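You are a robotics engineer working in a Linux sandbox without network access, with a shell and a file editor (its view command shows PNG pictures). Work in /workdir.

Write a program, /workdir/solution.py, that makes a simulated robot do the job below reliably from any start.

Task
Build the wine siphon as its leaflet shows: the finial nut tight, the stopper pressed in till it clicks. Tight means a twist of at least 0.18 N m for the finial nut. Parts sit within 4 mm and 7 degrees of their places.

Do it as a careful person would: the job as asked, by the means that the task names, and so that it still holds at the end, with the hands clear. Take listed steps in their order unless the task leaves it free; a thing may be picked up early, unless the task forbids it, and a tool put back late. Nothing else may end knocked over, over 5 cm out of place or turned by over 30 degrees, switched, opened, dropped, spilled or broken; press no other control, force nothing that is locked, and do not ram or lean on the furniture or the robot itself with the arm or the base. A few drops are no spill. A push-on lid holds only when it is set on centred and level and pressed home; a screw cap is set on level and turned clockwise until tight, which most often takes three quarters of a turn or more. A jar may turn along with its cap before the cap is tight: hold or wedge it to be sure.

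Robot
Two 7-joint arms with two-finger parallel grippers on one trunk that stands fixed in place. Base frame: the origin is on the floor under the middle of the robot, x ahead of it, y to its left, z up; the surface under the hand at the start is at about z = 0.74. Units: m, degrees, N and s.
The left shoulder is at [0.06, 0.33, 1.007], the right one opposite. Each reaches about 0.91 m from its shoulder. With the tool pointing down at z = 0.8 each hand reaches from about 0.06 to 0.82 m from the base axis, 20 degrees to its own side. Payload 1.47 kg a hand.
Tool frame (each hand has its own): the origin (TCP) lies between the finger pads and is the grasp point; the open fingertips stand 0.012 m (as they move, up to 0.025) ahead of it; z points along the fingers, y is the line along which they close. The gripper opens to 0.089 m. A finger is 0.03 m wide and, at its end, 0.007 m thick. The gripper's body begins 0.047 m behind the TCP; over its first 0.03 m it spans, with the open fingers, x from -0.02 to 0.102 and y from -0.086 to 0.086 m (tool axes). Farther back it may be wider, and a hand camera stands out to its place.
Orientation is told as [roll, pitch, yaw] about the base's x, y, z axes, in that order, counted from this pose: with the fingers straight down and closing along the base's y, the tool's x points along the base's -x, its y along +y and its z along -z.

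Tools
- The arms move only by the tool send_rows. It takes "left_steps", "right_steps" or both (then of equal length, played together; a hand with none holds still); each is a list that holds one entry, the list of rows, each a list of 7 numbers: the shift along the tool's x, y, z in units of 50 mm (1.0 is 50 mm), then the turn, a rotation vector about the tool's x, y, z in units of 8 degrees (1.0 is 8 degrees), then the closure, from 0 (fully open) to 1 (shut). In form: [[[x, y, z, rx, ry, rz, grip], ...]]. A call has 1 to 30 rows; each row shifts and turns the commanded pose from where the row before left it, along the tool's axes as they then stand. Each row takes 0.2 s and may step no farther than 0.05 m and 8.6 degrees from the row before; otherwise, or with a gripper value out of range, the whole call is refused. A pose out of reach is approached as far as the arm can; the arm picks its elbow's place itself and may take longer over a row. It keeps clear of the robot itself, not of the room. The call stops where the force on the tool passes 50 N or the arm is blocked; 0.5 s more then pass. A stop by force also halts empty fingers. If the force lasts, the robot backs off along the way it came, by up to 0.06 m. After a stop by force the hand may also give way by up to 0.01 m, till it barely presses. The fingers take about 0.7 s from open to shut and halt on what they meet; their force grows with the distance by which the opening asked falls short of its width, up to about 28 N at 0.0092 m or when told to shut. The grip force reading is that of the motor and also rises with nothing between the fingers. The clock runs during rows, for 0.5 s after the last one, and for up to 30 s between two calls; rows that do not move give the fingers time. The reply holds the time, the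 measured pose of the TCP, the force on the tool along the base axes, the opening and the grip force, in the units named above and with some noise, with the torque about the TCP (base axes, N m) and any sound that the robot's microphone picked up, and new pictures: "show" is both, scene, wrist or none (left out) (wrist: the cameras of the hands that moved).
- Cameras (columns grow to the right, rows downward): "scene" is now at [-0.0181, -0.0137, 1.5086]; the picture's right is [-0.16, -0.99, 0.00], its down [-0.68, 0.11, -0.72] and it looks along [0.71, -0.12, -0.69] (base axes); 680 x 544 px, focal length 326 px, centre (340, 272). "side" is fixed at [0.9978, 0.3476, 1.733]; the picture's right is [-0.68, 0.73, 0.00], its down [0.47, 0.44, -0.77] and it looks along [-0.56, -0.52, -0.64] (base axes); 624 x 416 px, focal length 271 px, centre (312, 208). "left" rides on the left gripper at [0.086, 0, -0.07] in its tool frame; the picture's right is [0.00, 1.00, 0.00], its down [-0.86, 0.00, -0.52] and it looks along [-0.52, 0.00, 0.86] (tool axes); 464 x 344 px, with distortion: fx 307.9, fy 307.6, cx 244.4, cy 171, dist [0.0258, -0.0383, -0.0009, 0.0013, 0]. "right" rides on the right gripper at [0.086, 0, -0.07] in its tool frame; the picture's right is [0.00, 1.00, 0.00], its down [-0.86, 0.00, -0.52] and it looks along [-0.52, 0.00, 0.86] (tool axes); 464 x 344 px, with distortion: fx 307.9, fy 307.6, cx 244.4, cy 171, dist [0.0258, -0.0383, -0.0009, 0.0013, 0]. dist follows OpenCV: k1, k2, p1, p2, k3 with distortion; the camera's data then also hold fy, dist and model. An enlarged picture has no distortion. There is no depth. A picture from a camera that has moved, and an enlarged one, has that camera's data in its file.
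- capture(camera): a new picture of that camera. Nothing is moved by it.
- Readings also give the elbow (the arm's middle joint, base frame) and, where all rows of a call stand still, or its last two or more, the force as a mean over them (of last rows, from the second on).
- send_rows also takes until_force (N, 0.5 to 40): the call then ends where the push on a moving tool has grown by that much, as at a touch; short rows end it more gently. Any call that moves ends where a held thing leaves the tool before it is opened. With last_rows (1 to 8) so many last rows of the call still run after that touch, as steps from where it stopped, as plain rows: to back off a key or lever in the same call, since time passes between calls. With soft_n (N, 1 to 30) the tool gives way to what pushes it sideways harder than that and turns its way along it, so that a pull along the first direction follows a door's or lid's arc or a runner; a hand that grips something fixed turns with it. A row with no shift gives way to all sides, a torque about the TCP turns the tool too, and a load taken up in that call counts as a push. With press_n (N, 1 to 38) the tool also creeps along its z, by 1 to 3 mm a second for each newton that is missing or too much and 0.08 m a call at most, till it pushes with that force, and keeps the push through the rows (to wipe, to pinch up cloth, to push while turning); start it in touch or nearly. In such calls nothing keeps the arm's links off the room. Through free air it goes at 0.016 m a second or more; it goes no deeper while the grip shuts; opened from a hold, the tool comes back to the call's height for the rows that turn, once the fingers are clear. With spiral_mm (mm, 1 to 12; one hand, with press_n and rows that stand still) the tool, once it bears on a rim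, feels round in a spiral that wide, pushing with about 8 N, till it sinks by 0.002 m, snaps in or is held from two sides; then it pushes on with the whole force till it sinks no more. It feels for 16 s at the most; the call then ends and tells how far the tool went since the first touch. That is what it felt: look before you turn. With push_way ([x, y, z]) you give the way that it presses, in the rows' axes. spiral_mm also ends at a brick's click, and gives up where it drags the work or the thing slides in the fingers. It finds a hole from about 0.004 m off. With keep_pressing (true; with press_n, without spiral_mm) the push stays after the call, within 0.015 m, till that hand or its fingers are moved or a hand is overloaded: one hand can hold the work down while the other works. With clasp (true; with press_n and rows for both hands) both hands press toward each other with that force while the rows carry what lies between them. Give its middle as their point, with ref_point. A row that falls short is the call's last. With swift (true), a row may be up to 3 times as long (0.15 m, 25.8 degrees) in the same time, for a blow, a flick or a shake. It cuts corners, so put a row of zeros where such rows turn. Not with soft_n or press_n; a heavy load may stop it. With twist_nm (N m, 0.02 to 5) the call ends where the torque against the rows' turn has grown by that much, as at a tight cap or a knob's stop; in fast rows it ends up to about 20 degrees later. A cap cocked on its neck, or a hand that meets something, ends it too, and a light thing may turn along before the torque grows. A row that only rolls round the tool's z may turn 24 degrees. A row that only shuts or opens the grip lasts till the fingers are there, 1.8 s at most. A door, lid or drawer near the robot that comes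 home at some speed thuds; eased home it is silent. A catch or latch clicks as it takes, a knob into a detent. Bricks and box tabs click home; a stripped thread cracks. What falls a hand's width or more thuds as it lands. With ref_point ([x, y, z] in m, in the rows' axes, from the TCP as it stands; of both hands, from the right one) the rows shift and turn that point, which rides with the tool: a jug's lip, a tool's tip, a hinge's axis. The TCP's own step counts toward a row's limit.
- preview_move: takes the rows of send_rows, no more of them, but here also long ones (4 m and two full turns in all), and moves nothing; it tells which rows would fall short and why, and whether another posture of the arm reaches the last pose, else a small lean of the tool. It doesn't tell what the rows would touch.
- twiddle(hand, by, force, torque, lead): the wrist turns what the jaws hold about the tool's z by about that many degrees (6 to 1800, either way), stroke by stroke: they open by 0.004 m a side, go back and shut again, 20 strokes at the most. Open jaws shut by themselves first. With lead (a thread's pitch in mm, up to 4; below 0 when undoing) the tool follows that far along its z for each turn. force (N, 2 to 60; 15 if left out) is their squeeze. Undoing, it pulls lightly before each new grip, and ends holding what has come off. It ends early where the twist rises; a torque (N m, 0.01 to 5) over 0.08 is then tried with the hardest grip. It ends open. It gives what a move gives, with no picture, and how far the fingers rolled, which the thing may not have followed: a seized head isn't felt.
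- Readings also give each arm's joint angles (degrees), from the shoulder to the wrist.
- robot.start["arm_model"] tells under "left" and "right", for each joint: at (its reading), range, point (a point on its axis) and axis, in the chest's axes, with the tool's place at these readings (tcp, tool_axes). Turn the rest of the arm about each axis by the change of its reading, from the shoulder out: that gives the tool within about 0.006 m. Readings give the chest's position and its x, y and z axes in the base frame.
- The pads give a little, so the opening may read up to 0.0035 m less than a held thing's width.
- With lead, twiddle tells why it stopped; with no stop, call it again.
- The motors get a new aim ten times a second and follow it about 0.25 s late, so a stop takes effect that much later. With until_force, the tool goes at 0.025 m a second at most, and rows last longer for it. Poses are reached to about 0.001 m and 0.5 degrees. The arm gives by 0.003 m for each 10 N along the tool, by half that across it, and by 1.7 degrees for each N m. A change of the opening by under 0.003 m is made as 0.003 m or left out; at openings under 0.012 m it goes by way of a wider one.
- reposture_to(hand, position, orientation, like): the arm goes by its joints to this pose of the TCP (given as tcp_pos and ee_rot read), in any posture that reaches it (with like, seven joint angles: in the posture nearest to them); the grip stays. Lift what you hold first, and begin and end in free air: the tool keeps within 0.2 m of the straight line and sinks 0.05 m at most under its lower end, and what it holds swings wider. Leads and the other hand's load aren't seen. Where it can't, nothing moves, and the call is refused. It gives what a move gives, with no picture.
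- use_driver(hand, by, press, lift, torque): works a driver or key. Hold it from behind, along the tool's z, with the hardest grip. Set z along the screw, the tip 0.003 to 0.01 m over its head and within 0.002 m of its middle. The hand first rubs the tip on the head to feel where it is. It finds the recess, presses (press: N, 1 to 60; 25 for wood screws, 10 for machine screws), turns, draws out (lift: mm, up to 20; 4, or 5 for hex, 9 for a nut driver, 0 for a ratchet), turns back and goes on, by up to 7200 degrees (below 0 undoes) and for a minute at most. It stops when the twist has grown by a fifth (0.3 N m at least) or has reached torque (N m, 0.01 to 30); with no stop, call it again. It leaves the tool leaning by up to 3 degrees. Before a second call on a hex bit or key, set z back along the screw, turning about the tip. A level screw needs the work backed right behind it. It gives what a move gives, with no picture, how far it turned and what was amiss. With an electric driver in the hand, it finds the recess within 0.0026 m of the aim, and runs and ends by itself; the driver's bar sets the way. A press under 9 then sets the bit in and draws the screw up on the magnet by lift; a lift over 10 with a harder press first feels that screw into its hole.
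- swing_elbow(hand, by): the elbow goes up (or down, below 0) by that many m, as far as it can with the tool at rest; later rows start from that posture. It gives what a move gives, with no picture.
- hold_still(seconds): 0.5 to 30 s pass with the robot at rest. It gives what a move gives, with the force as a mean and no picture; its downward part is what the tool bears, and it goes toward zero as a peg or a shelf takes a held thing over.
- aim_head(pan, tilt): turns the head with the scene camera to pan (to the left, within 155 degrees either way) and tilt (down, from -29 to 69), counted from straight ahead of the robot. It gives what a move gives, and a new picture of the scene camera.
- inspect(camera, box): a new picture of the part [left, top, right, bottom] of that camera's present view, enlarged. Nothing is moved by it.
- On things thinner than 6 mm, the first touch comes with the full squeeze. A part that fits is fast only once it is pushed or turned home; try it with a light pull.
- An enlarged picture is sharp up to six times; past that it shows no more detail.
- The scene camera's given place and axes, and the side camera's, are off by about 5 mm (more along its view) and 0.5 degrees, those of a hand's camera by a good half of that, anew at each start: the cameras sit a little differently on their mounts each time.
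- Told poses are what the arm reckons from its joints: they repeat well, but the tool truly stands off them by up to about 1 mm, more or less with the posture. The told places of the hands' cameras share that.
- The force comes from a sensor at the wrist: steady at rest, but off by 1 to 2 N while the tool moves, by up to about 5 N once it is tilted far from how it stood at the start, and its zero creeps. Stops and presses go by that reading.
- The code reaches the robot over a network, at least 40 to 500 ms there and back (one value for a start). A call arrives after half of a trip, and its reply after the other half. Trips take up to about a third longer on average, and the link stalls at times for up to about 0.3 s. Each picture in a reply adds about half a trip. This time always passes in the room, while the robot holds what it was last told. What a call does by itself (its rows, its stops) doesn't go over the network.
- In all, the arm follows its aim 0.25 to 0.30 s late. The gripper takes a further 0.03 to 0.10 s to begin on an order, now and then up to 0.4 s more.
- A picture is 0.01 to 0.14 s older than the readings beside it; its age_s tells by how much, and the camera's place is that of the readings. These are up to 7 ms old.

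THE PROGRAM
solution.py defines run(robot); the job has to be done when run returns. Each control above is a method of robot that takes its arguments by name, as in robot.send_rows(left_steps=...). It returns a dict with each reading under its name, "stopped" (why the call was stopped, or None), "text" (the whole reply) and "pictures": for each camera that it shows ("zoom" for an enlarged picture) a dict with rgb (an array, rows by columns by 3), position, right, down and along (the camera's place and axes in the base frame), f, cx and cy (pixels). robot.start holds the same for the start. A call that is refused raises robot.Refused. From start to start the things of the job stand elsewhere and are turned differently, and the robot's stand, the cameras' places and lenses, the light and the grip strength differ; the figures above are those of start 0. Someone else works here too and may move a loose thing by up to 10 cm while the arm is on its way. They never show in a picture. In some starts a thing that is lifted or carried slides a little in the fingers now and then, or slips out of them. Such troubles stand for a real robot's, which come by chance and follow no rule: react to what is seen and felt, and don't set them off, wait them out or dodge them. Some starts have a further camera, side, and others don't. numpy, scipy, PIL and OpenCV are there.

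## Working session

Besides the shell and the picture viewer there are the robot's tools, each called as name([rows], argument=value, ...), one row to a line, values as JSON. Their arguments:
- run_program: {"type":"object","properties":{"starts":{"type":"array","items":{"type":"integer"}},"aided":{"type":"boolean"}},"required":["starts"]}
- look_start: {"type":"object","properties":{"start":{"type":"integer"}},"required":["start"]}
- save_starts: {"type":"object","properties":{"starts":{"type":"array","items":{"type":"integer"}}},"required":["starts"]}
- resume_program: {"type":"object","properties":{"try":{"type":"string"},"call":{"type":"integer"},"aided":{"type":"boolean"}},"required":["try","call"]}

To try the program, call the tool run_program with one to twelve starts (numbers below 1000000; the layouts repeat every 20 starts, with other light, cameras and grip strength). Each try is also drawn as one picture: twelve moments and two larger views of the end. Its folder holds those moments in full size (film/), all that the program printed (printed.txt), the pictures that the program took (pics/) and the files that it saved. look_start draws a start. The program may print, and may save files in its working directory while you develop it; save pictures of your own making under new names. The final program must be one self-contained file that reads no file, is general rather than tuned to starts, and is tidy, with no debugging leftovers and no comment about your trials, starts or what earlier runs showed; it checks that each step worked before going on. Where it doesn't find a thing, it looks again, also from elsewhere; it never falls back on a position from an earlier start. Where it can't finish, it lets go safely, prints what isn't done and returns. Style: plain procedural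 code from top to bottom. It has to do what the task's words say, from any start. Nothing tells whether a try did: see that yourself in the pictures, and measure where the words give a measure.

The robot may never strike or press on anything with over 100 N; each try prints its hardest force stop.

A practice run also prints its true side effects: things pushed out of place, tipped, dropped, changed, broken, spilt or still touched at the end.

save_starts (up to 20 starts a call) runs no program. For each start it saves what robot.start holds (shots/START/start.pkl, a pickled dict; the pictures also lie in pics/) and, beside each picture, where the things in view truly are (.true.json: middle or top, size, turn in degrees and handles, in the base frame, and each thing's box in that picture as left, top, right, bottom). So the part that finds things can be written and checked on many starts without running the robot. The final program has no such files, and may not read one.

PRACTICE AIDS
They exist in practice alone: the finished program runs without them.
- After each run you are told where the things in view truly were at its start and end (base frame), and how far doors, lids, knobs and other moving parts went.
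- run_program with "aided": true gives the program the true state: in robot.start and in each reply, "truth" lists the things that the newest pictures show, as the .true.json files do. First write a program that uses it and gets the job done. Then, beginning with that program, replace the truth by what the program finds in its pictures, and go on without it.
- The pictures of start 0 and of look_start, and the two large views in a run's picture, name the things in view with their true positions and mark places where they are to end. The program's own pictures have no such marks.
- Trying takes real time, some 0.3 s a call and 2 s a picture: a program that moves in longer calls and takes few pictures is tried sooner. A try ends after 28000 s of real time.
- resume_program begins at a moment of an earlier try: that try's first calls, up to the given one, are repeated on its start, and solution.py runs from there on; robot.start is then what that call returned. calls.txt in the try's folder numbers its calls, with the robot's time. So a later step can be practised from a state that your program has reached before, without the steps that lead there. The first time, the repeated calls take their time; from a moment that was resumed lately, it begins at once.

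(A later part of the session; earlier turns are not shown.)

```bash
cd /workdir/dev; wc -l src/*.py; cat src/00_head.py src/10_shapes.py
```

```text
   66 src/00_head.py
  136 src/10_shapes.py
  176 src/20_vision.py
  255 src/25_find.py
  110 src/30_motion.py
  161 src/40_plan.py
  557 src/50_steps.py
 1461 total
"""Builds the wine siphon, part by part in the order of its leaflet.

The hand cameras find each part by the outline of its shape. A part is looked at again just
before it is taken, measured in the fingers together with its seat, lowered by feel, and
looked at once more after it is let go.
"""
import itertools
import math

import cv2
import numpy as np
from scipy import fft
from scipy.spatial.transform import Rotation


class Trouble(Exception):
    """A step has not worked."""


TABLE = 0.74
SIDE = {'left': 1, 'right': -1}
STATE = {}      # the robot, its newest reply, the table's tint and what else stands on it
ARMS = {}       # for each hand: its commanded pose, its grip, its camera's offset and what it holds
PLACES = {}     # for each thing that stands somewhere: its pose as last seen
RIDERS = {'foot': [], 'holder': []}     # the parts that are built, and those that wait in the holder
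RANDOM = np.random.default_rng(1)


# ---------------------------------------------------------------- poses

def turn(x=0.0, y=0.0, z=0.0):
    """The rotation by a rotation vector given in degrees."""
    return Rotation.from_rotvec([x, y, z], degrees=True).as_matrix()


def pose(place=(0, 0, 0), axes=np.eye(3)):
    matrix = np.eye(4)
    matrix[:3, :3], matrix[:3, 3] = axes, place
    return matrix


def carry(where, points):
    return np.asarray(points) @ where[:3, :3].T + where[:3, 3]


def heading(vector):
    return math.degrees(math.atan2(vector[1], vector[0]))


def angle_between(a, b):
    return math.degrees(math.atan2(np.linalg.norm(np.cross(a, b)), np.dot(a, b)))


def wrap(angle, period=360):
    return (angle + period / 2) % period - period / 2


def tool_pose(stance):
    """A stance is x, y, z, yaw and pitch; with pitch above 0 the camera's side is the low one."""
    return pose(stance[:3], turn(z=stance[3]) @ turn(y=-stance[4]) @ np.diag([-1.0, 1.0, -1.0]))


def raised(stance, by):
    return np.asarray(stance) + [0, 0, by, 0, 0]


# ---------------------------------------------------------------- shapes (given in mm, kept in m)

def loft(rings):
    """A mesh through equally long rings: its edges (two ends, two face normals) and its triangles."""
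    here = np.array(rings, float) / 1000
    onward = np.roll(here, -1, axis=1)
    normals = np.cross(onward[1:] - here[:-1], here[1:] - onward[:-1])
    normals /= np.linalg.norm(normals, axis=2, keepdims=True) + 1e-18
    edges = [np.stack([here[:-1], here[1:], normals, np.roll(normals, 1, axis=1)], axis=2),
             np.stack([here[1:-1], onward[1:-1], normals[:-1], normals[1:]], axis=2)]
    if np.allclose(here[0], here[-1]):
        edges.append(np.stack([here[0], onward[0], normals[-1], normals[0]], axis=1))
    faces = [np.stack([here[:-1], onward[:-1], onward[1:]], axis=2),
             np.stack([here[:-1], onward[1:], here[1:]], axis=2)]
    return np.concatenate([e.reshape(-1, 4, 3) for e in edges]), np.concatenate(faces).reshape(-1, 3, 3)


def ring(outline, z):
    return np.column_stack([outline, np.full(len(outline), z)])


def rectangle(a, b):
    return np.array([[a, b], [-a, b], [-a, -b], [a, -b]], float)


def solid(outline, profile, at=(0, 0)):
    """The outline, scaled and raised by each pair of the profile."""
    return loft([ring(outline * scale + at, z) for scale, z in profile])


def slab(outline, bottom, top, at=(0, 0)):
    return solid(outline, [(0, bottom), (1, bottom), (1, top), (0, top)], at)


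def sleeve(outline, outer, inner, bottom, top, at=(0, 0)):
    return solid(outline, [(outer, bottom), (outer, top), (inner, top), (inner, bottom), (outer, bottom)], at)


def joined(*meshes):
    return np.concatenate([m[0] for m in meshes]), np.concatenate([m[1] for m in meshes])


def placed(mesh, where):
    edges = np.concatenate([carry(where, mesh[0][:, :2]), mesh[0][:, 2:] @ where[:3, :3].T], axis=1)
    return edges, carry(where, mesh[1])


SQUARE = rectangle(1, 1)
ROUND = 1.003 * np.array([[math.cos(a), math.sin(a)] for a in np.arange(32) * math.pi / 16])
BLADE = np.array([(50.9, 11.7), (40.8, 12.9), (37.9, 26.7), (26, 18.8), (16.2, 23.7)])
PLATE = [ring(rectangle(55 - inset, 95 - inset), z)
         for inset, z in ((2.7, 0), (0.3, 2.5), (0.3, 13.5), (0.6, 14.7), (1.5, 15.6), (2.7, 16))]
SHAPES = {
    'foot': joined(loft([PLATE[0] * [0, 0, 1], *PLATE, PLATE[-1] * [0, 0, 1]]),
                   sleeve(ROUND, 33.6, 30.3, 16, 19, (0, 40)), sleeve(SQUARE, 12.8, 7.35, 16, 56, (0, -50))),
    'holder': joined(slab(rectangle(35, 117), 0, 5), slab(15 * SQUARE, 5, 40, (0, -92.3)),
                     slab(15.3 * SQUARE, 5, 14, (0, -44.3)), slab(18 * SQUARE, 5, 40, (0, 2.5)),
                     slab(28 * SQUARE, 5, 55.6, (0, 82.3))),
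    'dish': solid(ROUND, [(0, 0), (29, 0), (29, 14), (25.8, 14), (25.8, 4), (0, 4)]),
    'cup': solid(ROUND, [(0, 0), (19, 0), (23, 47.6), (20, 47.6), (16, 4), (0, 4)]),
    'post': joined(solid(SQUARE, [(0, 0), (5, 0), (7, 2), (7, 101), (5, 101), (5, 120.5), (3, 124), (0, 124)]),
                   solid(ROUND, [(0, 124), (3, 124), (3, 133.5), (2, 135), (0, 135)])),
    'arm': joined(sleeve(SQUARE, 11.9, 5.5, 0, 12), slab(rectangle(22.8, 6), 0, 12, (34.7, 0)),
                  sleeve(ROUND, 33, 26, 0, 12, (90, 0))),
    'leaf': joined(sleeve(SQUARE, 11.9, 5.7, 0, 12),
                   slab(np.array([(61.7, 0), *BLADE, (10.5, 0), *BLADE[::-1] * [1, -1]]) - [30, 0], 0, 2.8, (30, 0))),
    'nut': solid(ROUND, [(0, 0), (9, 0), (9, 11.2), (13.2, 14.1), (13.2, 25.3), (3, 35.2), (0, 35.2)]),
    'cork': solid(ROUND, [(24.5, 0), (24.5, 8), (30, 8), (30, 18), (21, 18), (21, 0), (24.5, 0)]),
    'flask': solid(ROUND, [(0, 0), (4.5, 0), (7, 12), (20, 35), (20, 49.5), (27.5, 50), (34, 60), (38.3, 70),
                           (39.8, 80), (38.3, 90), (35, 100), (27.5, 110), (19.5, 120), (15.5, 127), (15.5, 154),
                           (12.4, 154), (12.4, 127), (0, 127)]),
    'tube': solid(ROUND, [(0, 0), (6.5, 0), (10.4, 5), (10.4, 70), (16, 70), (16, 82), (8.35, 82), (8.35, 60),
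                          (0, 60)]),
    'stopper': solid(ROUND, [(0, 0), (6.5, 0), (7.9, 1.5), (7.9, 9), (13, 9), (13, 22.3), (12.6, 23.7),
                             (11.7, 24.6), (10.3, 25), (0, 25)]),
}
IN_HOLDER = {'post': pose([0, -0.0923, 0.005]), 'stopper': pose([0, -0.0443, 0.005]),
             'tube': pose([0, 0.0025, 0.005]), 'flask': pose([0, 0.0823, 0.0057])}


def lying(middle, height):
    """The pose of a part on its side, with that point of its axis at that height (mm)."""
    return pose([-middle / 1000, 0, height / 1000], turn(y=90))


RESTS = {'nut': [lying(19.7, 13.1), pose()]}
TOPPLING = ('post', 'flask', 'tube')
PERIODS = {'foot': 360, 'holder': 360, 'arm': 360, 'leaf': 360, 'post': 90}
TINTS = {'dish': (0.08, -0.09, 0.2), 'nut': (0.07, -0.23, 0.1), 'leaf': (-0.15, -0.11, 0.1),
         'cup': (-0.03, 0, 0.08), 'cork': (-0.01, -0.03, 0.08)}

# In the leaflet's order: what a part goes into, where it enters, how deep it goes, how far above that it may
# come to rest in the fingers (all in mm) and the push that it may take (N). The arm's weight leans the post a little.
SEATS = {'dish': ('foot', (0, 40, 19), 3, 1.4, 3), 'cup': ('dish', (0, 0, 14), 10, 2.8, 3),
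         'post': ('foot', (0, -50, 56), 40, 3.5, 10), 'arm': ('foot', (0, -49.7, 151), 34, 3.5, 10),
         'leaf': ('foot', (0, -48.7, 151), 22, 5.6, 8), 'nut': ('foot', (0, -48.6, 151), 3.5, 2.2, 3),
         'cork': ('arm', (90, 0, 12), 8, 2.5, 3), 'flask': ('cork', (0, 0, 18), 50, 3.5, 6),
         'tube': ('flask', (0, 0, 154), 70, 3.5, 6), 'stopper': ('tube', (0, 0, 82), 7.3, 2.5, 6)}
SEAT_YAWS = {'arm': 90, 'leaf': -90}
DROOPS = {'arm': pose([0, 0, 0.001], turn(y=4.2)), 'leaf': pose([0, 0, 0.004], turn(y=13))}    # until the nut is tight
MAY_LEAN = {'dish': 2.4, 'arm': 9, 'leaf': 20}
THREAD = 0.0062

# Where the pads take a part (x, z), how low they may come, its width there and the opening around it (mm).
GRIPS = {'dish': (0, 9.5, 5, 58, 76), 'cup': (0, 42, 28, 45, 66), 'post': (0, 92, 60, 14, 34),
         'arm': (35, 7, 2, 12, 32), 'leaf': (0, 8.5, 4.5, 24, 44), 'nut': (0, 19.7, 2.5, 27, 46),
         'cork': (0, 14, 10, 60, 78), 'flask': (0, 144, 132, 31, 52), 'tube': (0, 77, 71.5, 32, 48),
         'stopper': (0, 18, 11.5, 26, 40)}

WIDEST = 0.0888
POSTURE = [25, -45, -25, 134, -16, 86, -130]
LOOKOUTS = [[(0.33, 0.33, 0.28), (0.33, 0.1, 0.28), (0.5, 0.1, 0.32), (0.5, 0.33, 0.32)],
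            [(0.42, 0.48, 0.32), (0.42, 0.21, 0.32), (0.58, 0.21, 0.34), (0.56, 0.46, 0.34)]]
SEEN = 0.35     # the share of a thing's edges that has to show for it to count as seen


def finger_reach(gap):
    """How far the fingertips stand ahead of the TCP at this opening."""
    return float(np.interp(gap, [0, 0.013, 0.026, 0.044, 0.062, 0.076, WIDEST],
                           [0.0245, 0.0255, 0.0255, 0.024, 0.0211, 0.0176, 0.0127]))


def finger_mesh(gap, whole=True):
    """Both fingers in the tool's frame: pad, plate and rib, and if whole the knuckle too."""
    tip, inside = finger_reach(gap) * 1000, gap * 500
    layers = [(15.3, 1.4, 41, 2.1, 0, 2.4), (15.9, 0, 41, 2.7, 2.4, 6.9), (7.5, 10.5, 53, 1, 6.9, 14)]
    pieces = []
    for half, front, back, bevel, near, far in layers + whole * [(13, 38, 66, 1, 2, 30)]:
        outline = np.array([(half, tip - back), (half, tip - front - bevel), (half - bevel, tip - front),
                            (bevel - half, tip - front), (-half, tip - front - bevel), (-half, tip - back)])
        middle = outline.mean(axis=0)
        pieces += [slab(outline - middle, inside + near, inside + far, middle),
                   slab(outline - middle, -inside - far, -inside - near, middle)]
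    return placed(joined(*pieces), pose(axes=turn(x=90)))
```

```bash
cd /workdir/dev; cat src/30_motion.py src/40_plan.py
```

```text
# ---------------------------------------------------------------- moving the arms

def call(control, **arguments):
    try:
        STATE['reply'] = getattr(STATE['robot'], control)(**arguments)
    except STATE['robot'].Refused as refusal:
        raise Trouble(f'{control} was refused: {refusal}') from None
    STATE['heard'] += str(STATE['reply'].get('heard') or '')
    return STATE['reply']


def reading(hand, name):
    return np.array(STATE['reply'][f'{hand}_{name}'])


def measured_pose(hand):
    axes = Rotation.from_euler('xyz', reading(hand, 'ee_rot'), degrees=True).as_matrix()
    return pose(reading(hand, 'tcp_pos'), axes @ np.diag([-1.0, 1.0, -1.0]))


def shoulder(hand):
    return np.array([0.06, 0.33 * SIDE[hand], 1.007])


def bearing(hand, place):
    return heading(np.asarray(place)[:3] - shoulder(hand))


def stance_of(tool, near_yaw):
    """The stance nearest to a tool pose, with its yaw counted on from near_yaw."""
    yaw = near_yaw + wrap(heading(tool[:3, 1]) - 90 - near_yaw)
    pitch = math.degrees(math.atan2(tool[:3, 2] @ turn(z=yaw)[:, 0], -tool[2, 2]))
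    return np.array([*tool[:3, 3], yaw, pitch])


def adopt_measured(hand):
    """Goes on from where the hand is. The last joint tells how far its yaw is wound."""
    tool = measured_pose(hand)
    wound = SIDE[hand] * (reading(hand, 'joint angles')[6] + 160)
    ARMS[hand]['aim'], ARMS[hand]['stance'] = tool, stance_of(tool, bearing(hand, tool[:3, 3]) + wound)


def rows_through(start, stances, grip):
    rows = []
    for stance in stances:
        goal = tool_pose(stance)
        step = np.linalg.inv(start) @ goal
        spin = Rotation.from_matrix(step[:3, :3]).as_rotvec(degrees=True)
        rows.append([*(step[:3, 3] / 0.05).tolist(), *(spin / 8).tolist(), grip])
        start = goal
    return rows


def along_way(way, marks, wanted):
    return np.stack([np.interp(wanted, marks, column) for column in way.T], axis=1)


def follow(hand, way, pace=0.03, **options):
    """Leads the hand through the stances, pace metres a row. Tells why it stopped, if it did."""
    arm = ARMS[hand]
    way = np.vstack([arm['stance'], way])
    legs = np.diff(way, axis=0)
    lengths = np.maximum(np.linalg.norm(legs[:, :3], axis=1) / pace, np.linalg.norm(legs[:, 3:], axis=1) / 7.5)
    marks = np.concatenate([[0], np.cumsum(lengths + 1e-6)])
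    bounds = np.linspace(0, marks[-1], math.ceil(marks[-1] / 26) + 1)
    for begin, end in zip(bounds, bounds[1:]):
        count = math.ceil(end - begin) + 2
        speeds = np.minimum(1, np.minimum(np.arange(1, count + 1), np.arange(count, 0, -1)) / 2.5)
        stances = along_way(way, marks, begin + np.cumsum(speeds) / speeds.sum() * (end - begin))
        rows = rows_through(arm['aim'], [*stances, stances[-1], stances[-1]], arm['grip'])
        stopped = call('send_rows', **{hand + '_steps': [rows]}, **options)['stopped']
        if stopped:
            passed = along_way(way, marks, np.linspace(begin, end, 2000))
            nearest = passed[np.argmin(np.linalg.norm(passed[:, :3] - reading(hand, 'tcp_pos'), axis=1))]
            if "row's line" in stopped:
                arm['stance'], arm['aim'] = nearest, tool_pose(nearest)
            else:
                adopt_measured(hand)
            return stopped
        arm['stance'], arm['aim'] = stances[-1], tool_pose(stances[-1])
    return None


def stance_error(hand, stance):
    return stance - stance_of(measured_pose(hand), stance[3])


def move(hand, way, pace=0.03):
    """A move through free air that has to arrive."""
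    goal = np.atleast_2d(way)[-1]
    for _ in range(2):
        stopped = follow(hand, way, pace)
        if stopped:
            raise Trouble(f'the {hand} hand was stopped: {stopped}')
        error = stance_error(hand, goal)
        if np.linalg.norm(error[:3]) < 0.003 and np.linalg.norm(error[3:]) < 2:
            return
        call('hold_still', seconds=0.5)
        adopt_measured(hand)
        way = goal
    raise Trouble(f'the {hand} hand falls short of {np.round(goal, 3)}')


def set_grip(hand, gap):
    """Opens the fingers to gap, or shuts them with 0. Returns the opening that results."""
    ARMS[hand]['grip'] = float(np.clip(1 - gap / WIDEST, 0, 1))
    call('send_rows', **{hand + '_steps': [[[0, 0, 0, 0, 0, 0, ARMS[hand]['grip']]] * 2]})
    return float(reading(hand, 'finger_gap'))


# ---------------------------------------------------------------- planning

FOREARM = np.array([(along, across, 0.17 * along - 0.06) for along in np.arange(-0.03, 0.28, 0.03)
                    for across in np.arange(-0.12, 0.13, 0.03) if abs(across) < 0.035 + 0.35 * max(along, 0)])


def wound_by(hand, stance):
    return SIDE[hand] * (stance[3] - bearing(hand, stance))


def strain(hand, stance):
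    """0 for a stance well within the arm's range, 1 at its limit."""
    tool = tool_pose(stance)
    back = shoulder(hand) - carry(tool, [0, 0, -0.247])
    along = back @ tool[:3, 2]
    stretch = math.hypot(along, np.linalg.norm(back - along * tool[:3, 2]) - 0.076)
    return max(0, (stretch - 0.56) / 0.075, (0.25 - math.hypot(*back[:2])) / 0.08,
               (abs(wound_by(hand, stance) - 157) - 115) / 25)


def forearm_points(hand, tool):
    """Points under the wrist and under all ways that the forearm may take from there."""
    wrist = carry(tool, [0, 0, -0.247])
    back = shoulder(hand) - wrist
    inward = back - back @ tool[:3, 2] * tool[:3, 2]
    return carry(pose(wrist + 0.076 * inward / np.linalg.norm(inward), turn(z=heading(back))), FOREARM)


def room(hand, stance, maps, points):
    """How far the hand could sink from a stance before its fingers, its body or the forearm came too near something."""
    tool = tool_pose(stance)
    return min(clearance(maps[0], carry(tool, points[0])), clearance(maps[1], carry(tool, points[1])) - 0.006,
               clearance(maps[2], forearm_points(hand, tool)))


def vantage(hand, stance, rise, leans=(1,)):
    """A stance over the given one, as high and as nearly upright as the arm's range and the room allow."""
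    maps, points = height_map(ARMS[hand]['holds']), hand_points(WIDEST * (1 - ARMS[hand]['grip']))
    for lean, share in itertools.product(leans, (1, 0.7, 0.4)):
        above = raised(stance, rise * share) * [1, 1, 1, 1, lean]
        if strain(hand, above) <= 1 and room(hand, above, maps, points) > 0.005:
            break
    return above


def route(hand, start, goal, maps, points):
    """Stances from start to goal that keep the points over everything and the arm in range, or None."""
    def drawn_in(stance):
        reach = stance[:2] - shoulder(hand)[:2]
        return np.array([*(shoulder(hand)[:2] + reach * 0.45 / np.linalg.norm(reach)), *stance[2:]])

    def lacking(stance):
        tool = tool_pose(stance)
        return max(0, 0.02 - clearance(maps[2], np.vstack([carry(tool, points), forearm_points(hand, tool)])))

    limit = max(1, strain(hand, start), strain(hand, goal)) + 0.1
    for corners in ([start, goal], [start, drawn_in(start), drawn_in(goal), goal]):
        way = np.vstack([np.linspace(a, b, math.ceil(max(abs(b - a) / [0.012, 0.012, 0.03, 5, 4])) + 2)
                         for a, b in zip(corners, corners[1:])])
        way[:, 2] += [lacking(stance) for stance in way]
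        way[:, 2] = np.minimum(np.maximum.accumulate(way[:, 2]), np.maximum.accumulate(way[::-1, 2])[::-1])
        if max(strain(hand, stance) for stance in way) <= limit:
            return np.vstack([way, goal])
    return None


def in_reach(hand, stances):
    """Asks the robot whether the hand can follow these stances from where it is."""
    way = np.vstack([ARMS[hand]['stance'], stances])
    marks = np.cumsum(np.r_[0, np.linalg.norm(np.diff(way, axis=0) / [1, 1, 1, 250, 100], axis=1) + 1e-6])
    rows = rows_through(ARMS[hand]['aim'], along_way(way, marks, np.linspace(0, marks[-1], 31)[1:]), ARMS[hand]['grip'])
    try:
        text = STATE['robot'].preview_move(**{hand + '_steps': [rows]})['text']
    except STATE['robot'].Refused:
        return True
    if 'fall short' in text: note('preview', text[text.index('fall short'):][:200])
    return 'fall short' not in text


def grip_point(name):
    return np.array([GRIPS[name][0], 0, GRIPS[name][1]]) / 1000


def upright(where):
    return where[2, 2] > 0.7


def pad_spot(name, *holds):
    """The point of the tool that meets a part's grip point, with the pads' corners clear in each pose and pitch."""
    across, back = np.meshgrid(np.arange(-11, 11.1, 0.5), np.arange(0, 14, 0.25))
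    merit = np.minimum(back, 0.35 * (15.5 - abs(across))) + 0.01 * back
    for where, pitch in holds:
        below = GRIPS[name][1] - GRIPS[name][2] if upright(where) else (carry(where, grip_point(name))[2] - TABLE) * 1000 - 2.5
        lean = math.radians(pitch)
        merit[15.5 * abs(math.sin(lean)) - across * math.sin(lean) + back * math.cos(lean) > below] = -1
    best = merit.argmax()
    spot = np.array([across.flat[best] / 1000, 0, finger_reach(GRIPS[name][3] / 1000) - back.flat[best] / 1000])
    return spot if merit.flat[best] > 1 else None


def stance_at(name, where, spot, yaw, pitch):
    return np.array([*(carry(where, grip_point(name)) - tool_pose([0, 0, 0, yaw, pitch])[:3, :3] @ spot), yaw, pitch])


def facing(where):
    """The heading of a standing part's x axis, or of a lying part's bottom."""
    return heading(where[:3, 0] if upright(where) else -where[:3, 2])


def top_over_pads(name, where, stance):
    lowest = carry(tool_pose(stance), hand_points(GRIPS[name][3] / 1000)[0])[:, 2].min()
    return carry(where, SHAPES[name][1])[..., 2].max() - lowest


def seat_of(name):
    parent, mouth, depth = SEATS[name][:3]
    base = PLACES[parent] if parent == 'foot' or parent in RIDERS['foot'] else seat_of(parent)
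    return pose(carry(base, np.array(mouth) / 1000) - [0, 0, depth / 1000],
                turn(z=facing(PLACES['foot']) + SEAT_YAWS.get(name, 0)))


def rate(hand, stance, maps, points, rise, stroke=0):
    """Winds a stance into the wrist's range and tells how awkward it is, with room to rise and to turn."""
    stance[3] += SIDE[hand] * (wrap(wound_by(hand, stance) - 157) + 157 - wound_by(hand, stance))
    effort = max(strain(hand, stance - [0, 0, 0, stroke, 0]), strain(hand, raised(stance, rise)))
    if effort > 1 or room(hand, stance, maps, points) < 0:
        return math.inf, stance
    tight = clearance(maps[2], carry(tool_pose(stance), points[1])) < 0.015
    return effort ** 2 + 0.5 * tight + abs(wound_by(hand, stance) - 60) / 600, stance


def options(name, where, goal, maps):
    """Ways to take a part where it is and to set it at goal, best first: cost, hand, both stances, the pads' spot."""
    points = hand_points(GRIPS[name][4] / 1000)
    tipping, seating = upright(goal) and not upright(where), goal[2, 3] > TABLE + 0.015 and upright(goal)
    screwing = name == 'nut' and seating
    pitches = (0,) if screwing else (35, -55, 45, -45, 55, -35) if tipping else (0, 12, -12, 22, -22, 32, -32, 44, -44)
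    step = {'arm': 180, 'leaf': 90, 'post': 90}.get(name, 15) if upright(where) else 180
    spins = range(0, 360, PERIODS.get(name, 15)) if upright(goal) else [0]
    rise = seating * SEATS[name][2] / 1000 + 0.03
    found = []
    for hand, pitch in itertools.product(SIDE, pitches):
        ends = {}
        for offset in range(0, 360, step):
            end_pitch = pitch + tipping * (90 if offset else -90)
            spot = pad_spot(name, (where, pitch), (goal, end_pitch)) if abs(end_pitch) <= 56 else None
            if spot is None:
                continue
            first, grasp = rate(hand, stance_at(name, where, spot, facing(where) + offset, pitch), maps, points, 0.07)
            first += abs(pitch) / 30 + sum(0.3 + 0.3 * (abs(yaw - grasp[3]) < 40)
                                           for tried, yaw in STATE['failed'] if tried == hand)
            for turned in ((offset + spin) % 360 for spin in spins if first < math.inf):
                if turned not in ends:
                    release = stance_at(name, goal, spot, facing(goal) + turned, end_pitch)
                    ends[turned] = rate(hand, release, maps, points, rise, 100 * screwing)
                second, release = ends[turned]
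                if second < math.inf:
                    found.append((first + second + abs(release[3] - grasp[3]) / 600, hand, grasp, release, spot))
    return sorted(found, key=lambda option: option[0])
```

```bash
cd /workdir/dev; cat src/50_steps.py | head -420
```

```text
# ---------------------------------------------------------------- looking around

def look(hand):
    rows, columns = STATE['robot'].start['pictures'][hand]['rgb'].shape[:2]
    picture = STATE['robot'].inspect(camera=hand, box=[0, 0, columns, rows])['pictures']['zoom']
    tool = measured_pose(hand)
    if ARMS[hand]['holds']:
        PLACES[ARMS[hand]['holds']] = tool @ ARMS[hand]['held']
    return view_of(picture, hand, tool, float(reading(hand, 'finger_gap')))


def lookout(hand, x, y, z):
    side = SIDE[hand]
    return np.array([x, y, z, side * max(0, side * bearing(hand, [x, y, z]) + 25), 0])


def travel(hand, goal):
    """Takes the hand, with what it holds, over everything to a stance."""
    arm = ARMS[hand]
    start = arm['stance']
    if 'foreign' not in STATE or np.all(abs(goal - start) < [0.012, 0.012, 1, 8, 5]):
        high = max(goal[2], start[2])
        way = np.array([raised(start, high - start[2]), raised(goal, high - goal[2]), goal])
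    else:
        points = [*hand_points(float(reading(hand, 'finger_gap'))), *hand_points(WIDEST * (1 - arm['grip']))]
        if arm['holds']:
            points.append(carry(arm['held'], SHAPES[arm['holds']][0][:, 0]))
        way = route(hand, start, goal, height_map(arm['holds']), np.vstack(points))
    if way is None:
        raise Trouble(f'the {hand} hand finds no way to {np.round(goal, 3)}')
    if way[0, 2] > start[2] + 0.02:
        move(hand, way[0], pace=0.01 if arm['holds'] else 0.03)
    move(hand, way, pace=0.02 if arm['holds'] else 0.03)


def park(hand):
    """Takes the hand to its own side, high over the table, with the arm in its usual posture."""
    goal = lookout(hand, 0.33, 0.42 * SIDE[hand], TABLE + 0.32)
    if abs(ARMS[hand]['stance'] - goal).max() < 0.01:
        return
    if 'foreign' not in STATE:
        goal[3] += 360 * round((ARMS[hand]['stance'][3] - goal[3]) / 360)
    travel(hand, goal)
    if abs(reading(hand, 'joint angles') - POSTURE).max() > 35:
        note('reposture', hand, reading(hand, 'joint angles'))
        call('reposture_to', hand=hand, position=goal[:3].tolist(), orientation=[0, 0, wrap(goal[3])], like=POSTURE)
        adopt_measured(hand)


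def overview(spots):
    """Pictures of the table from these spots of either hand."""
    views = {hand: [] for hand in SIDE}
    for hand in SIDE:
        ARMS[hand]['grip'] = 0.0
        park(hand)
    for hand, side in SIDE.items():
        for x, y, height in spots:
            travel(hand, lookout(hand, x, y * side, TABLE + height))
            views[hand].append(look(hand))
        park(hand)
        if not PLACES:
            calibrate(hand, views[hand])
    return views['left'] + views['right']


def survey():
    """Finds the foot, the holder and the loose parts, and what else is in the way."""
    views, spare, bare = overview(LOOKOUTS[0]), LOOKOUTS[1:], None
    for name in ('foot', 'holder', 'cork', 'arm', 'cup', 'leaf', 'dish', 'nut'):
        if name == 'holder':
            STATE['wood'] = wood_tint(views)
            bare = bare_wood(views)
            PLACES.update(IN_HOLDER, holder=pose())
            RIDERS['holder'] += IN_HOLDER
        while not find(name, views, bare):
            if not spare:
                raise Trouble(f'the {name} is not to be seen')
            views += overview(spare.pop(0))
            bare = None if bare is None else bare_wood(views)
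    for hand in SIDE:
        calibrate_depth(hand, views)
    STATE['foreign'], STATE['free'] = foreign_heights(views, bare)


def search(name, hand, views=()):
    """Finds a thing anew: in the views at hand, then from over its last place, then all over the table."""
    last = PLACES[name][:3, 3]
    near = np.linalg.norm(CELLS - last[:2], axis=2) < 0.14
    if views and find(name, views, bare_wood(views), near, 0.55):
        return
    views = []
    for back in (0.0, 0.08):
        reach = last[:2] - shoulder(hand)[:2]
        spot = last[:2] - reach / np.linalg.norm(reach) * max(back, np.linalg.norm(reach) - 0.58 + back)
        goal = lookout(hand, *spot, TABLE + 0.28)
        if ARMS[hand]['holds']:
            goal[2:] = goal[2] + 0.06, *ARMS[hand]['stance'][3:]
        else:
            ARMS[hand]['grip'] = 0.0
        travel(hand, goal)
        views.append(look(hand))
        if find(name, views, bare_wood(views), near, 0.48):
            return
    for spots in () if ARMS[hand]['holds'] else LOOKOUTS:
        views += overview(spots)
        if find(name, views, bare_wood(views), STATE['free'], 0.4):
            return
    raise Trouble(f'the {name} is not to be seen')


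def refit(name, views, spread, about=(0, 0, 0), axes=np.eye(3)):
    """Measures a thing near its recorded place, turning it about a point of its own. Gives its pose and the share."""
    others = [mesh[1] for mesh in scenery(name, *RIDERS.get(name, ()))]
    where, share = fit(views, with_riders(name), PLACES[name], spread, others, pose(carry(PLACES[name], about), axes))
    note('refit', name, round(share, 2), ((carry(where, about) - carry(PLACES[name], about)) * 1000).round(1), Rotation.from_matrix(where[:3, :3] @ PLACES[name][:3, :3].T).as_rotvec(degrees=True).round(1))
    return where, share


def adjust(name, views, spread, about=(0, 0, 0)):
    """Corrects the place of a part that rests in another thing. Tells whether it showed there."""
    where, share = refit(name, views, spread, about)
    if share > SEEN:
        PLACES[name] = where
    return share > SEEN


def still_there(name, hand, views):
    """Updates the place of a thing on the table. If the last view should show it and doesn't, it is searched for."""
    outline, _ = outline_points(placed(SHAPES[name], PLACES[name]), views[-1]['camera'][:3, 3], 0.003, [])
    if name in RIDERS and in_frame(views[-1], project(views[-1], outline)).mean() < 0.3:
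        return True
    keyed = name in PERIODS or not upright(PLACES[name])
    spread = np.array([3, 3, 0, 0, 0, keyed * 0.25 / abs(SHAPES[name][1]).max()])
    about = grip_point(name) if name in GRIPS else (0, 0, 0)
    where, share = refit(name, views[-1:], spread, about)
    if share < SEEN:
        search(name, hand, views[-1:])
        return False
    if len(views) > 1:
        joint, joint_share = refit(name, views, spread / 2, about)
        where = joint if joint_share > 0.8 * share else where
    record(name, where)
    return True


# ---------------------------------------------------------------- taking a part

def settle(hand, stance):
    """Brings the hand exactly to a stance nearby. Gives the offset that its aim needs for that."""
    offset = np.zeros(5)
    for _ in range(4):
        move(hand, stance + offset, pace=0.01)
        error = stance_error(hand, stance)
        if np.linalg.norm(error[:2]) < 0.0005:
            break
        offset += error * [1, 1, 0, 0, 0]
    return offset


def choose(name, goal):
    """The best way to move a part to goal that the arm can follow, with the other hand out of the way."""
    maps = height_map(name)
    points = np.vstack(hand_points(GRIPS[name][4] / 1000))
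    rise = (goal[2, 3] > TABLE + 0.015) * SEATS[name][2] / 1000 + 0.015
    for _, hand, grasp, release, spot in options(name, PLACES[name], goal, maps)[:40]:
        load = carry(np.linalg.inv(tool_pose(grasp)) @ PLACES[name], SHAPES[name][0][:, 0])
        there = route(hand, ARMS[hand]['stance'], grasp, maps, points)
        onward = route(hand, grasp, raised(release, rise), maps, np.vstack([points, load]))
        if there is not None and onward is not None:
            park('left' if hand == 'right' else 'right')
            if in_reach(hand, np.vstack([there, onward, release])):
                STATE['plan'] = hand, grasp[3]
                note('plan', name, hand, grasp.round(3), release.round(3), (spot * 1000).round(1))
                return hand, grasp, release, spot
    return None


def holding(hand, name):
    return abs(reading(hand, 'finger_gap') - GRIPS[name][3] / 1000) < 0.004


def approach(name, hand, grasp, spot):
    """Looks at a part from above and from close by. Gives the stance that grips it, or None if it has moved."""
    planned = PLACES[name]
    base = 'holder' if name in RIDERS['holder'] else 'foot' if upright(planned) and planned[2, 3] > TABLE + 0.01 else None
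    hover = top_over_pads(name, planned, grasp) + 0.012
    ARMS[hand]['grip'] = 1 - GRIPS[name][4] / 1000 / WIDEST
    stance, views = grasp, []
    for close in (False, True):
        travel(hand, raised(stance, hover) if close else vantage(hand, raised(stance, hover), 0.06, (0, 0.5, 1)))
        views.append(look(hand))
        if not still_there(base or name, hand, views):
            return None
        if base and not adjust(name, views, (0.7, 0.7, 0, 0.3, 0.3, name in PERIODS), grip_point(name)) and close:
            search(name, hand, views[-1:])
            return None
        turned = wrap(facing(PLACES[name]) - facing(planned))
        stance = stance_at(name, PLACES[name], spot, grasp[3] + turned, grasp[4])
        if np.linalg.norm(stance[:2] - grasp[:2]) > 0.012 or abs(turned) > 15:
            return None
    return stance + settle(hand, raised(stance, hover))


def take(name, hand, grasp, spot):
    """Grips a part. Tells whether it was still where planned."""
    arm = ARMS[hand]
    stance = approach(name, hand, grasp, spot)
    if stance is None:
        return False
    for limit in (4, 5):
        if not follow(hand, raised(stance, -0.0006), pace=0.004, until_force=limit):
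            break
    if stance_error(hand, stance)[2] < -0.0025:
        raise Trouble(f'the hand touched something on its way to the {name}')
    if arm['stance'][2] > stance[2] + 0.0001:
        move(hand, raised(arm['stance'], 0.001))
    gap = set_grip(hand, 0)
    note('gripped', name, gap, (stance_error(hand, stance) * [1000, 1000, 1000, 1, 1]).round(1), reading(hand, 'joint angles').round(), reading(hand, 'elbow').round(2))
    if not holding(hand, name):
        raise Trouble(f'the fingers closed to {gap * 1000:.0f} mm on the {name}')
    # The pads centre the part and turn its axis into their plane.
    axes = tool_pose(stance)[:3, :3].T @ PLACES[name][:3, :3]
    held = pose(axes=Rotation.align_vectors([axes[:, 2] * [1, 0, 1]], [axes[:, 2]])[0].as_matrix() @ axes)
    middle = carry(np.linalg.inv(measured_pose(hand)) @ PLACES[name], grip_point(name))
    held[:3, 3] = middle * [1, 0, 1] - carry(held, grip_point(name))
    arm.update(holds=name, held=held, taken=held, origin=(stance, PLACES[name], name in RIDERS['holder']))
    unlist(name)
    return True


def measure_held(hand, view):
    """Updates how the part sits in the fingers, where it may have slid."""
    arm = ARMS[hand]
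    name = arm['holds']
    if not holding(hand, name):
        raise Trouble(f'the {name} has left the fingers')
    PLACES[name] = view['tool'] @ arm['taken']
    where, share = refit(name, [view], (0.4, 0.3, 0.4, 0.5, 1, 0.5), grip_point(name), view['tool'][:3, :3])
    for spread in ((2, 0.5, 4, 1.5, 7, 1.5), (3, 0.5, 8, 1.5, 16, 1.5)):
        if share < 0.75:
            slid, slid_share = refit(name, [view], spread, grip_point(name), view['tool'][:3, :3])
            if slid_share > share + 0.1: note('SLID', name)
            if slid_share > share + 0.1:
                where, share, arm['taken'] = slid, slid_share, np.linalg.inv(view['tool']) @ slid
    if share < 0.25:
        raise Trouble(f'the {name} does not show in the fingers')
    PLACES[name], arm['held'] = where, np.linalg.inv(view['tool']) @ where


# ---------------------------------------------------------------- setting a part down

def aligned(hand, near, goal):
    """The stance near a planned one that puts what the hand holds at goal."""
    name, held = ARMS[hand]['holds'], ARMS[hand]['held']
    pitch = math.degrees(math.atan2(-held[0, 2], -held[2, 2])) + (0 if upright(goal) else 90)
    stance = np.array([0, 0, 0, near[3], near[4] + wrap(pitch - near[4], 180)])
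    if name in PERIODS and upright(goal):
        stance[3] += wrap(facing(goal) - facing(tool_pose(stance) @ held), PERIODS[name])
    stance[:3] = goal[:3, 3] - (tool_pose(stance) @ held)[:3, 3]
    return stance


def lower(hand, stance, depth, slack, push):
    """Lowers the hand by feel from just over a mouth, giving way sideways. Tells how far it stays above the stance."""
    aim = raised(stance + settle(hand, raised(stance, max(depth, slack) + 0.004)), -0.006)
    calm = reading(hand, 'wrist_force')
    for limit in (3, 3.5, (3.5 + push) / 2, max(push, 3.5)):
        stopped = follow(hand, [[*aim[:2], *ARMS[hand]['stance'][2:]], aim], pace=0.002, until_force=limit)
        short, force = -stance_error(hand, stance)[2], reading(hand, 'wrist_force') - calm
        note('lower', limit, bool(stopped), round(short * 1000, 1), force.round(1))
        if stopped and 'as much as was asked' not in stopped:
            raise Trouble(f'the {hand} hand was stopped: {stopped}')
        if not stopped or short < slack / 2 or (short > depth - 0.001 and limit > 3):
            break
        aim[:2] += np.clip(force[:2] * 0.0005, -0.001, 0.001)
    return short


def line_up(hand, name, release):
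    """Carries the held part over its seat and measures both. Gives the stance that seats it, or None."""
    parent, mouth, depth = SEATS[name][:3]
    views = []
    for close in (False, True):
        stance = raised(aligned(hand, release, seat_of(name)), depth / 1000 + 0.011)
        travel(hand, stance if close else vantage(hand, stance, 0.04))
        views.append(look(hand))
        measure_held(hand, views[-1])
        if not still_there('foot', hand, views):
            return None
        if parent != 'foot':
            adjust(parent, views, (1, 1, 0, 0.3, 0.3, parent in PERIODS), np.array(mouth) / 1000)
    stance = aligned(hand, release, seat_of(name))
    if name == 'nut' and (abs(stance[4]) > 3.5 or np.linalg.norm(stance[:2] - seat_of(name)[:2, 3]) > 0.0025):
        raise Trouble('the nut has slid off the middle of the fingers')
    return stance


def insert(hand, name, release):
    """Lowers the held part into its seat. Where it lands on the rim, it is measured anew and tried all around."""
    depth, slack, push = np.array(SEATS[name][2:]) / [1000, 1000, 1]
    for radius, count in ((0, 1), (0, 1), (0.0014, 5), (0.0026, 7)):
        stance = line_up(hand, name, release)
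        for angle in np.arange(count) * 2 * math.pi / count if stance is not None else ():
            note('insert', name)
            short = lower(hand, stance + [radius * math.cos(angle), radius * math.sin(angle), 0, 0, 0], depth, slack, push)
            if -0.005 < short < slack:
                return
            move(hand, raised(ARMS[hand]['stance'], max(depth - short, 0) + 0.005), pace=0.005)
    raise Trouble(f'the {name} does not go into its place')


def let_go(hand):
    """Opens the fingers a little and lifts them straight up, clear of what they held."""
    arm = ARMS[hand]
    name, arm['holds'] = arm['holds'], None
    PLACES[name] = measured_pose(hand) @ arm['held']
    set_grip(hand, GRIPS[name][4] / 1000)
    move(hand, raised(arm['stance'], top_over_pads(name, PLACES[name], arm['stance']) + 0.03), pace=0.01)


def set_down(hand, release, goal, depth=0.0):
    """Sets what the hand holds on the table, or that deep into the holder."""
    name = ARMS[hand]['holds']
    travel(hand, raised(aligned(hand, release, goal), depth + 0.025))
    measure_held(hand, look(hand))
    lower(hand, aligned(hand, release, goal), depth, 0.005, 5)
    let_go(hand)
    PLACES[name] = goal


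def free_places(name, rest):
    """Poses for a part on bare table, the best first: roomy, near the part and away from the foot."""
    clear = STATE['free'] & (height_map(name)[0] <= 0)
    margins = cv2.distanceTransform(clear.astype(np.uint8), cv2.DIST_L2, 5) * CELL
    from_part, from_foot = (np.linalg.norm(CELLS - PLACES[thing][:2, 3], axis=2) for thing in (name, 'foot'))
    merit = 4 * np.minimum(margins, 0.08) + 2 * np.minimum(from_foot, 0.24) - from_part - CELLS[..., 0]
    merit[margins < 0.03] = -math.inf
    shape = placed(SHAPES[name], rest)
    centred = pose(-shape[0][:, 0].mean(axis=0) * [1, 1, 0])
    for _ in range(8):
        spot = CELLS[np.unravel_index(merit.argmax(), GRID)]
        merit[np.linalg.norm(CELLS - spot, axis=2) < 0.06] = -math.inf
        for yaw in range(0, 360, 30) if name in PERIODS or not upright(rest) else [0]:
            where = pose([*spot, TABLE], turn(z=yaw)) @ centred
            if margins[cells_under(carry(where, shape[0][:, 0]))].min() > 0.018:
                yield where @ rest


def relay(name):
    """Moves a part on the table so that it can go on to its seat. A lying part is stood up, or laid so that it can be."""
    maps = height_map(name)
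    for rest in [pose()] * (name not in TOPPLING) + ([] if upright(PLACES[name]) else RESTS[name][:1]):
        ranked = []
        for rank, goal in enumerate(free_places(name, rest)):
            onward = options(name, goal, seat_of(name) if upright(rest) else pose([*goal[:2, 3], TABLE]), maps)
            ranked += [(onward[0][0] + 0.005 * rank, rank, goal)] if onward else []
        for _, _, goal in sorted(ranked)[:30]:
            plan = choose(name, goal)
            if plan:
                hand, grasp, release, spot = plan
                if take(name, hand, grasp, spot):
                    set_down(hand, release, goal)
                    travel(hand, vantage(hand, ARMS[hand]['stance'], 0.02, (0, 0.5, 1)))
                    still_there(name, hand, [look(hand)])
                return
    raise Trouble(f'no hand can take the {name}')


# ---------------------------------------------------------------- making parts fast

def screw(hand):
    """Turns the nut that the hand holds on the stud until it is tight."""
    arm = ARMS[hand]
    start, rolled = np.array([*PLACES['nut'][:2, 3], *arm['stance'][2:4], 0]), 0
    for _ in range(8):
        reply = call('twiddle', hand=hand, by=540, lead=1.0, torque=0.26)
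        stopped, rolled = reply['stopped'] or '', rolled + reply['fingers rolled']
        STATE['turns'] += reply['fingers rolled'] / 360
        if 'torque asked for' in stopped and STATE['turns'] < 3:
            call('twiddle', hand=hand, by=-360 * (STATE['turns'] + 1), lead=-1.0)
            stopped = 'it jams, with nothing to clamp yet'
        arm['grip'] = 1.0 if holding(hand, 'nut') else 1 - float(reading(hand, 'finger_gap')) / WIDEST
        adopt_measured(hand)
        note('twiddle', rolled, stopped, ((arm['stance'] - start) * [1000, 1000, 1000, 1, 1]).round(1))
        if 'nothing' in stopped:
            raise Trouble(f'the nut does not run on its thread: {stopped}')
        if 'torque asked for' in stopped:
            arm['held'] = np.linalg.inv(measured_pose(hand)) @ pose([0, 0, -THREAD]) @ seat_of('nut')
            return True
        move(hand, raised(start, -min(rolled / 360000, THREAD)), pace=0.002)
    return False


def clicked():
    return 'snap' in STATE['heard'] or 'click' in STATE['heard']


def press(hand):
    """Pushes straight down in small steps until the stopper clicks, and takes the push off again."""
    calm, start = reading(hand, 'wrist_force'), stance_of(measured_pose(hand), ARMS[hand]['stance'][3])
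    for _ in range(30):
        drift = stance_error(hand, start)
        if clicked() or reading(hand, 'wrist_force')[2] - calm[2] > 33 or drift[2] > 0.005:
            break
        if follow(hand, raised(ARMS[hand]['stance'], -0.0013) + drift * [0.7, 0.7, 0, 0, 0], pace=0.0015):
            break
    note('press', (reading(hand, 'wrist_force') - calm).round(1), (stance_error(hand, start) * [1000, 1000, 1000, 1, 1]).round(1), clicked())
    move(hand, stance_of(measured_pose(hand), start[3]), pace=0.002)
    return clicked()


def press_with_tips(hand):
    """Presses the stopper home with the shut fingertips."""
    yaw, pitch = ARMS[hand]['stance'][3:]
    set_grip(hand, 0)
    tip = tool_pose([0, 0, 0, yaw, pitch])[:3, :3] @ [np.clip(pitch / 500, -0.014, 0.014), 0, finger_reach(0)]
    lower(hand, np.array([*(carry(PLACES['stopper'], [0, 0, 0.025]) - tip), yaw, pitch]), 0, 0.005, 3)
    press(hand)
    move(hand, raised(ARMS[hand]['stance'], 0.04), pace=0.01)
    set_grip(hand, GRIPS['stopper'][4] / 1000)
```

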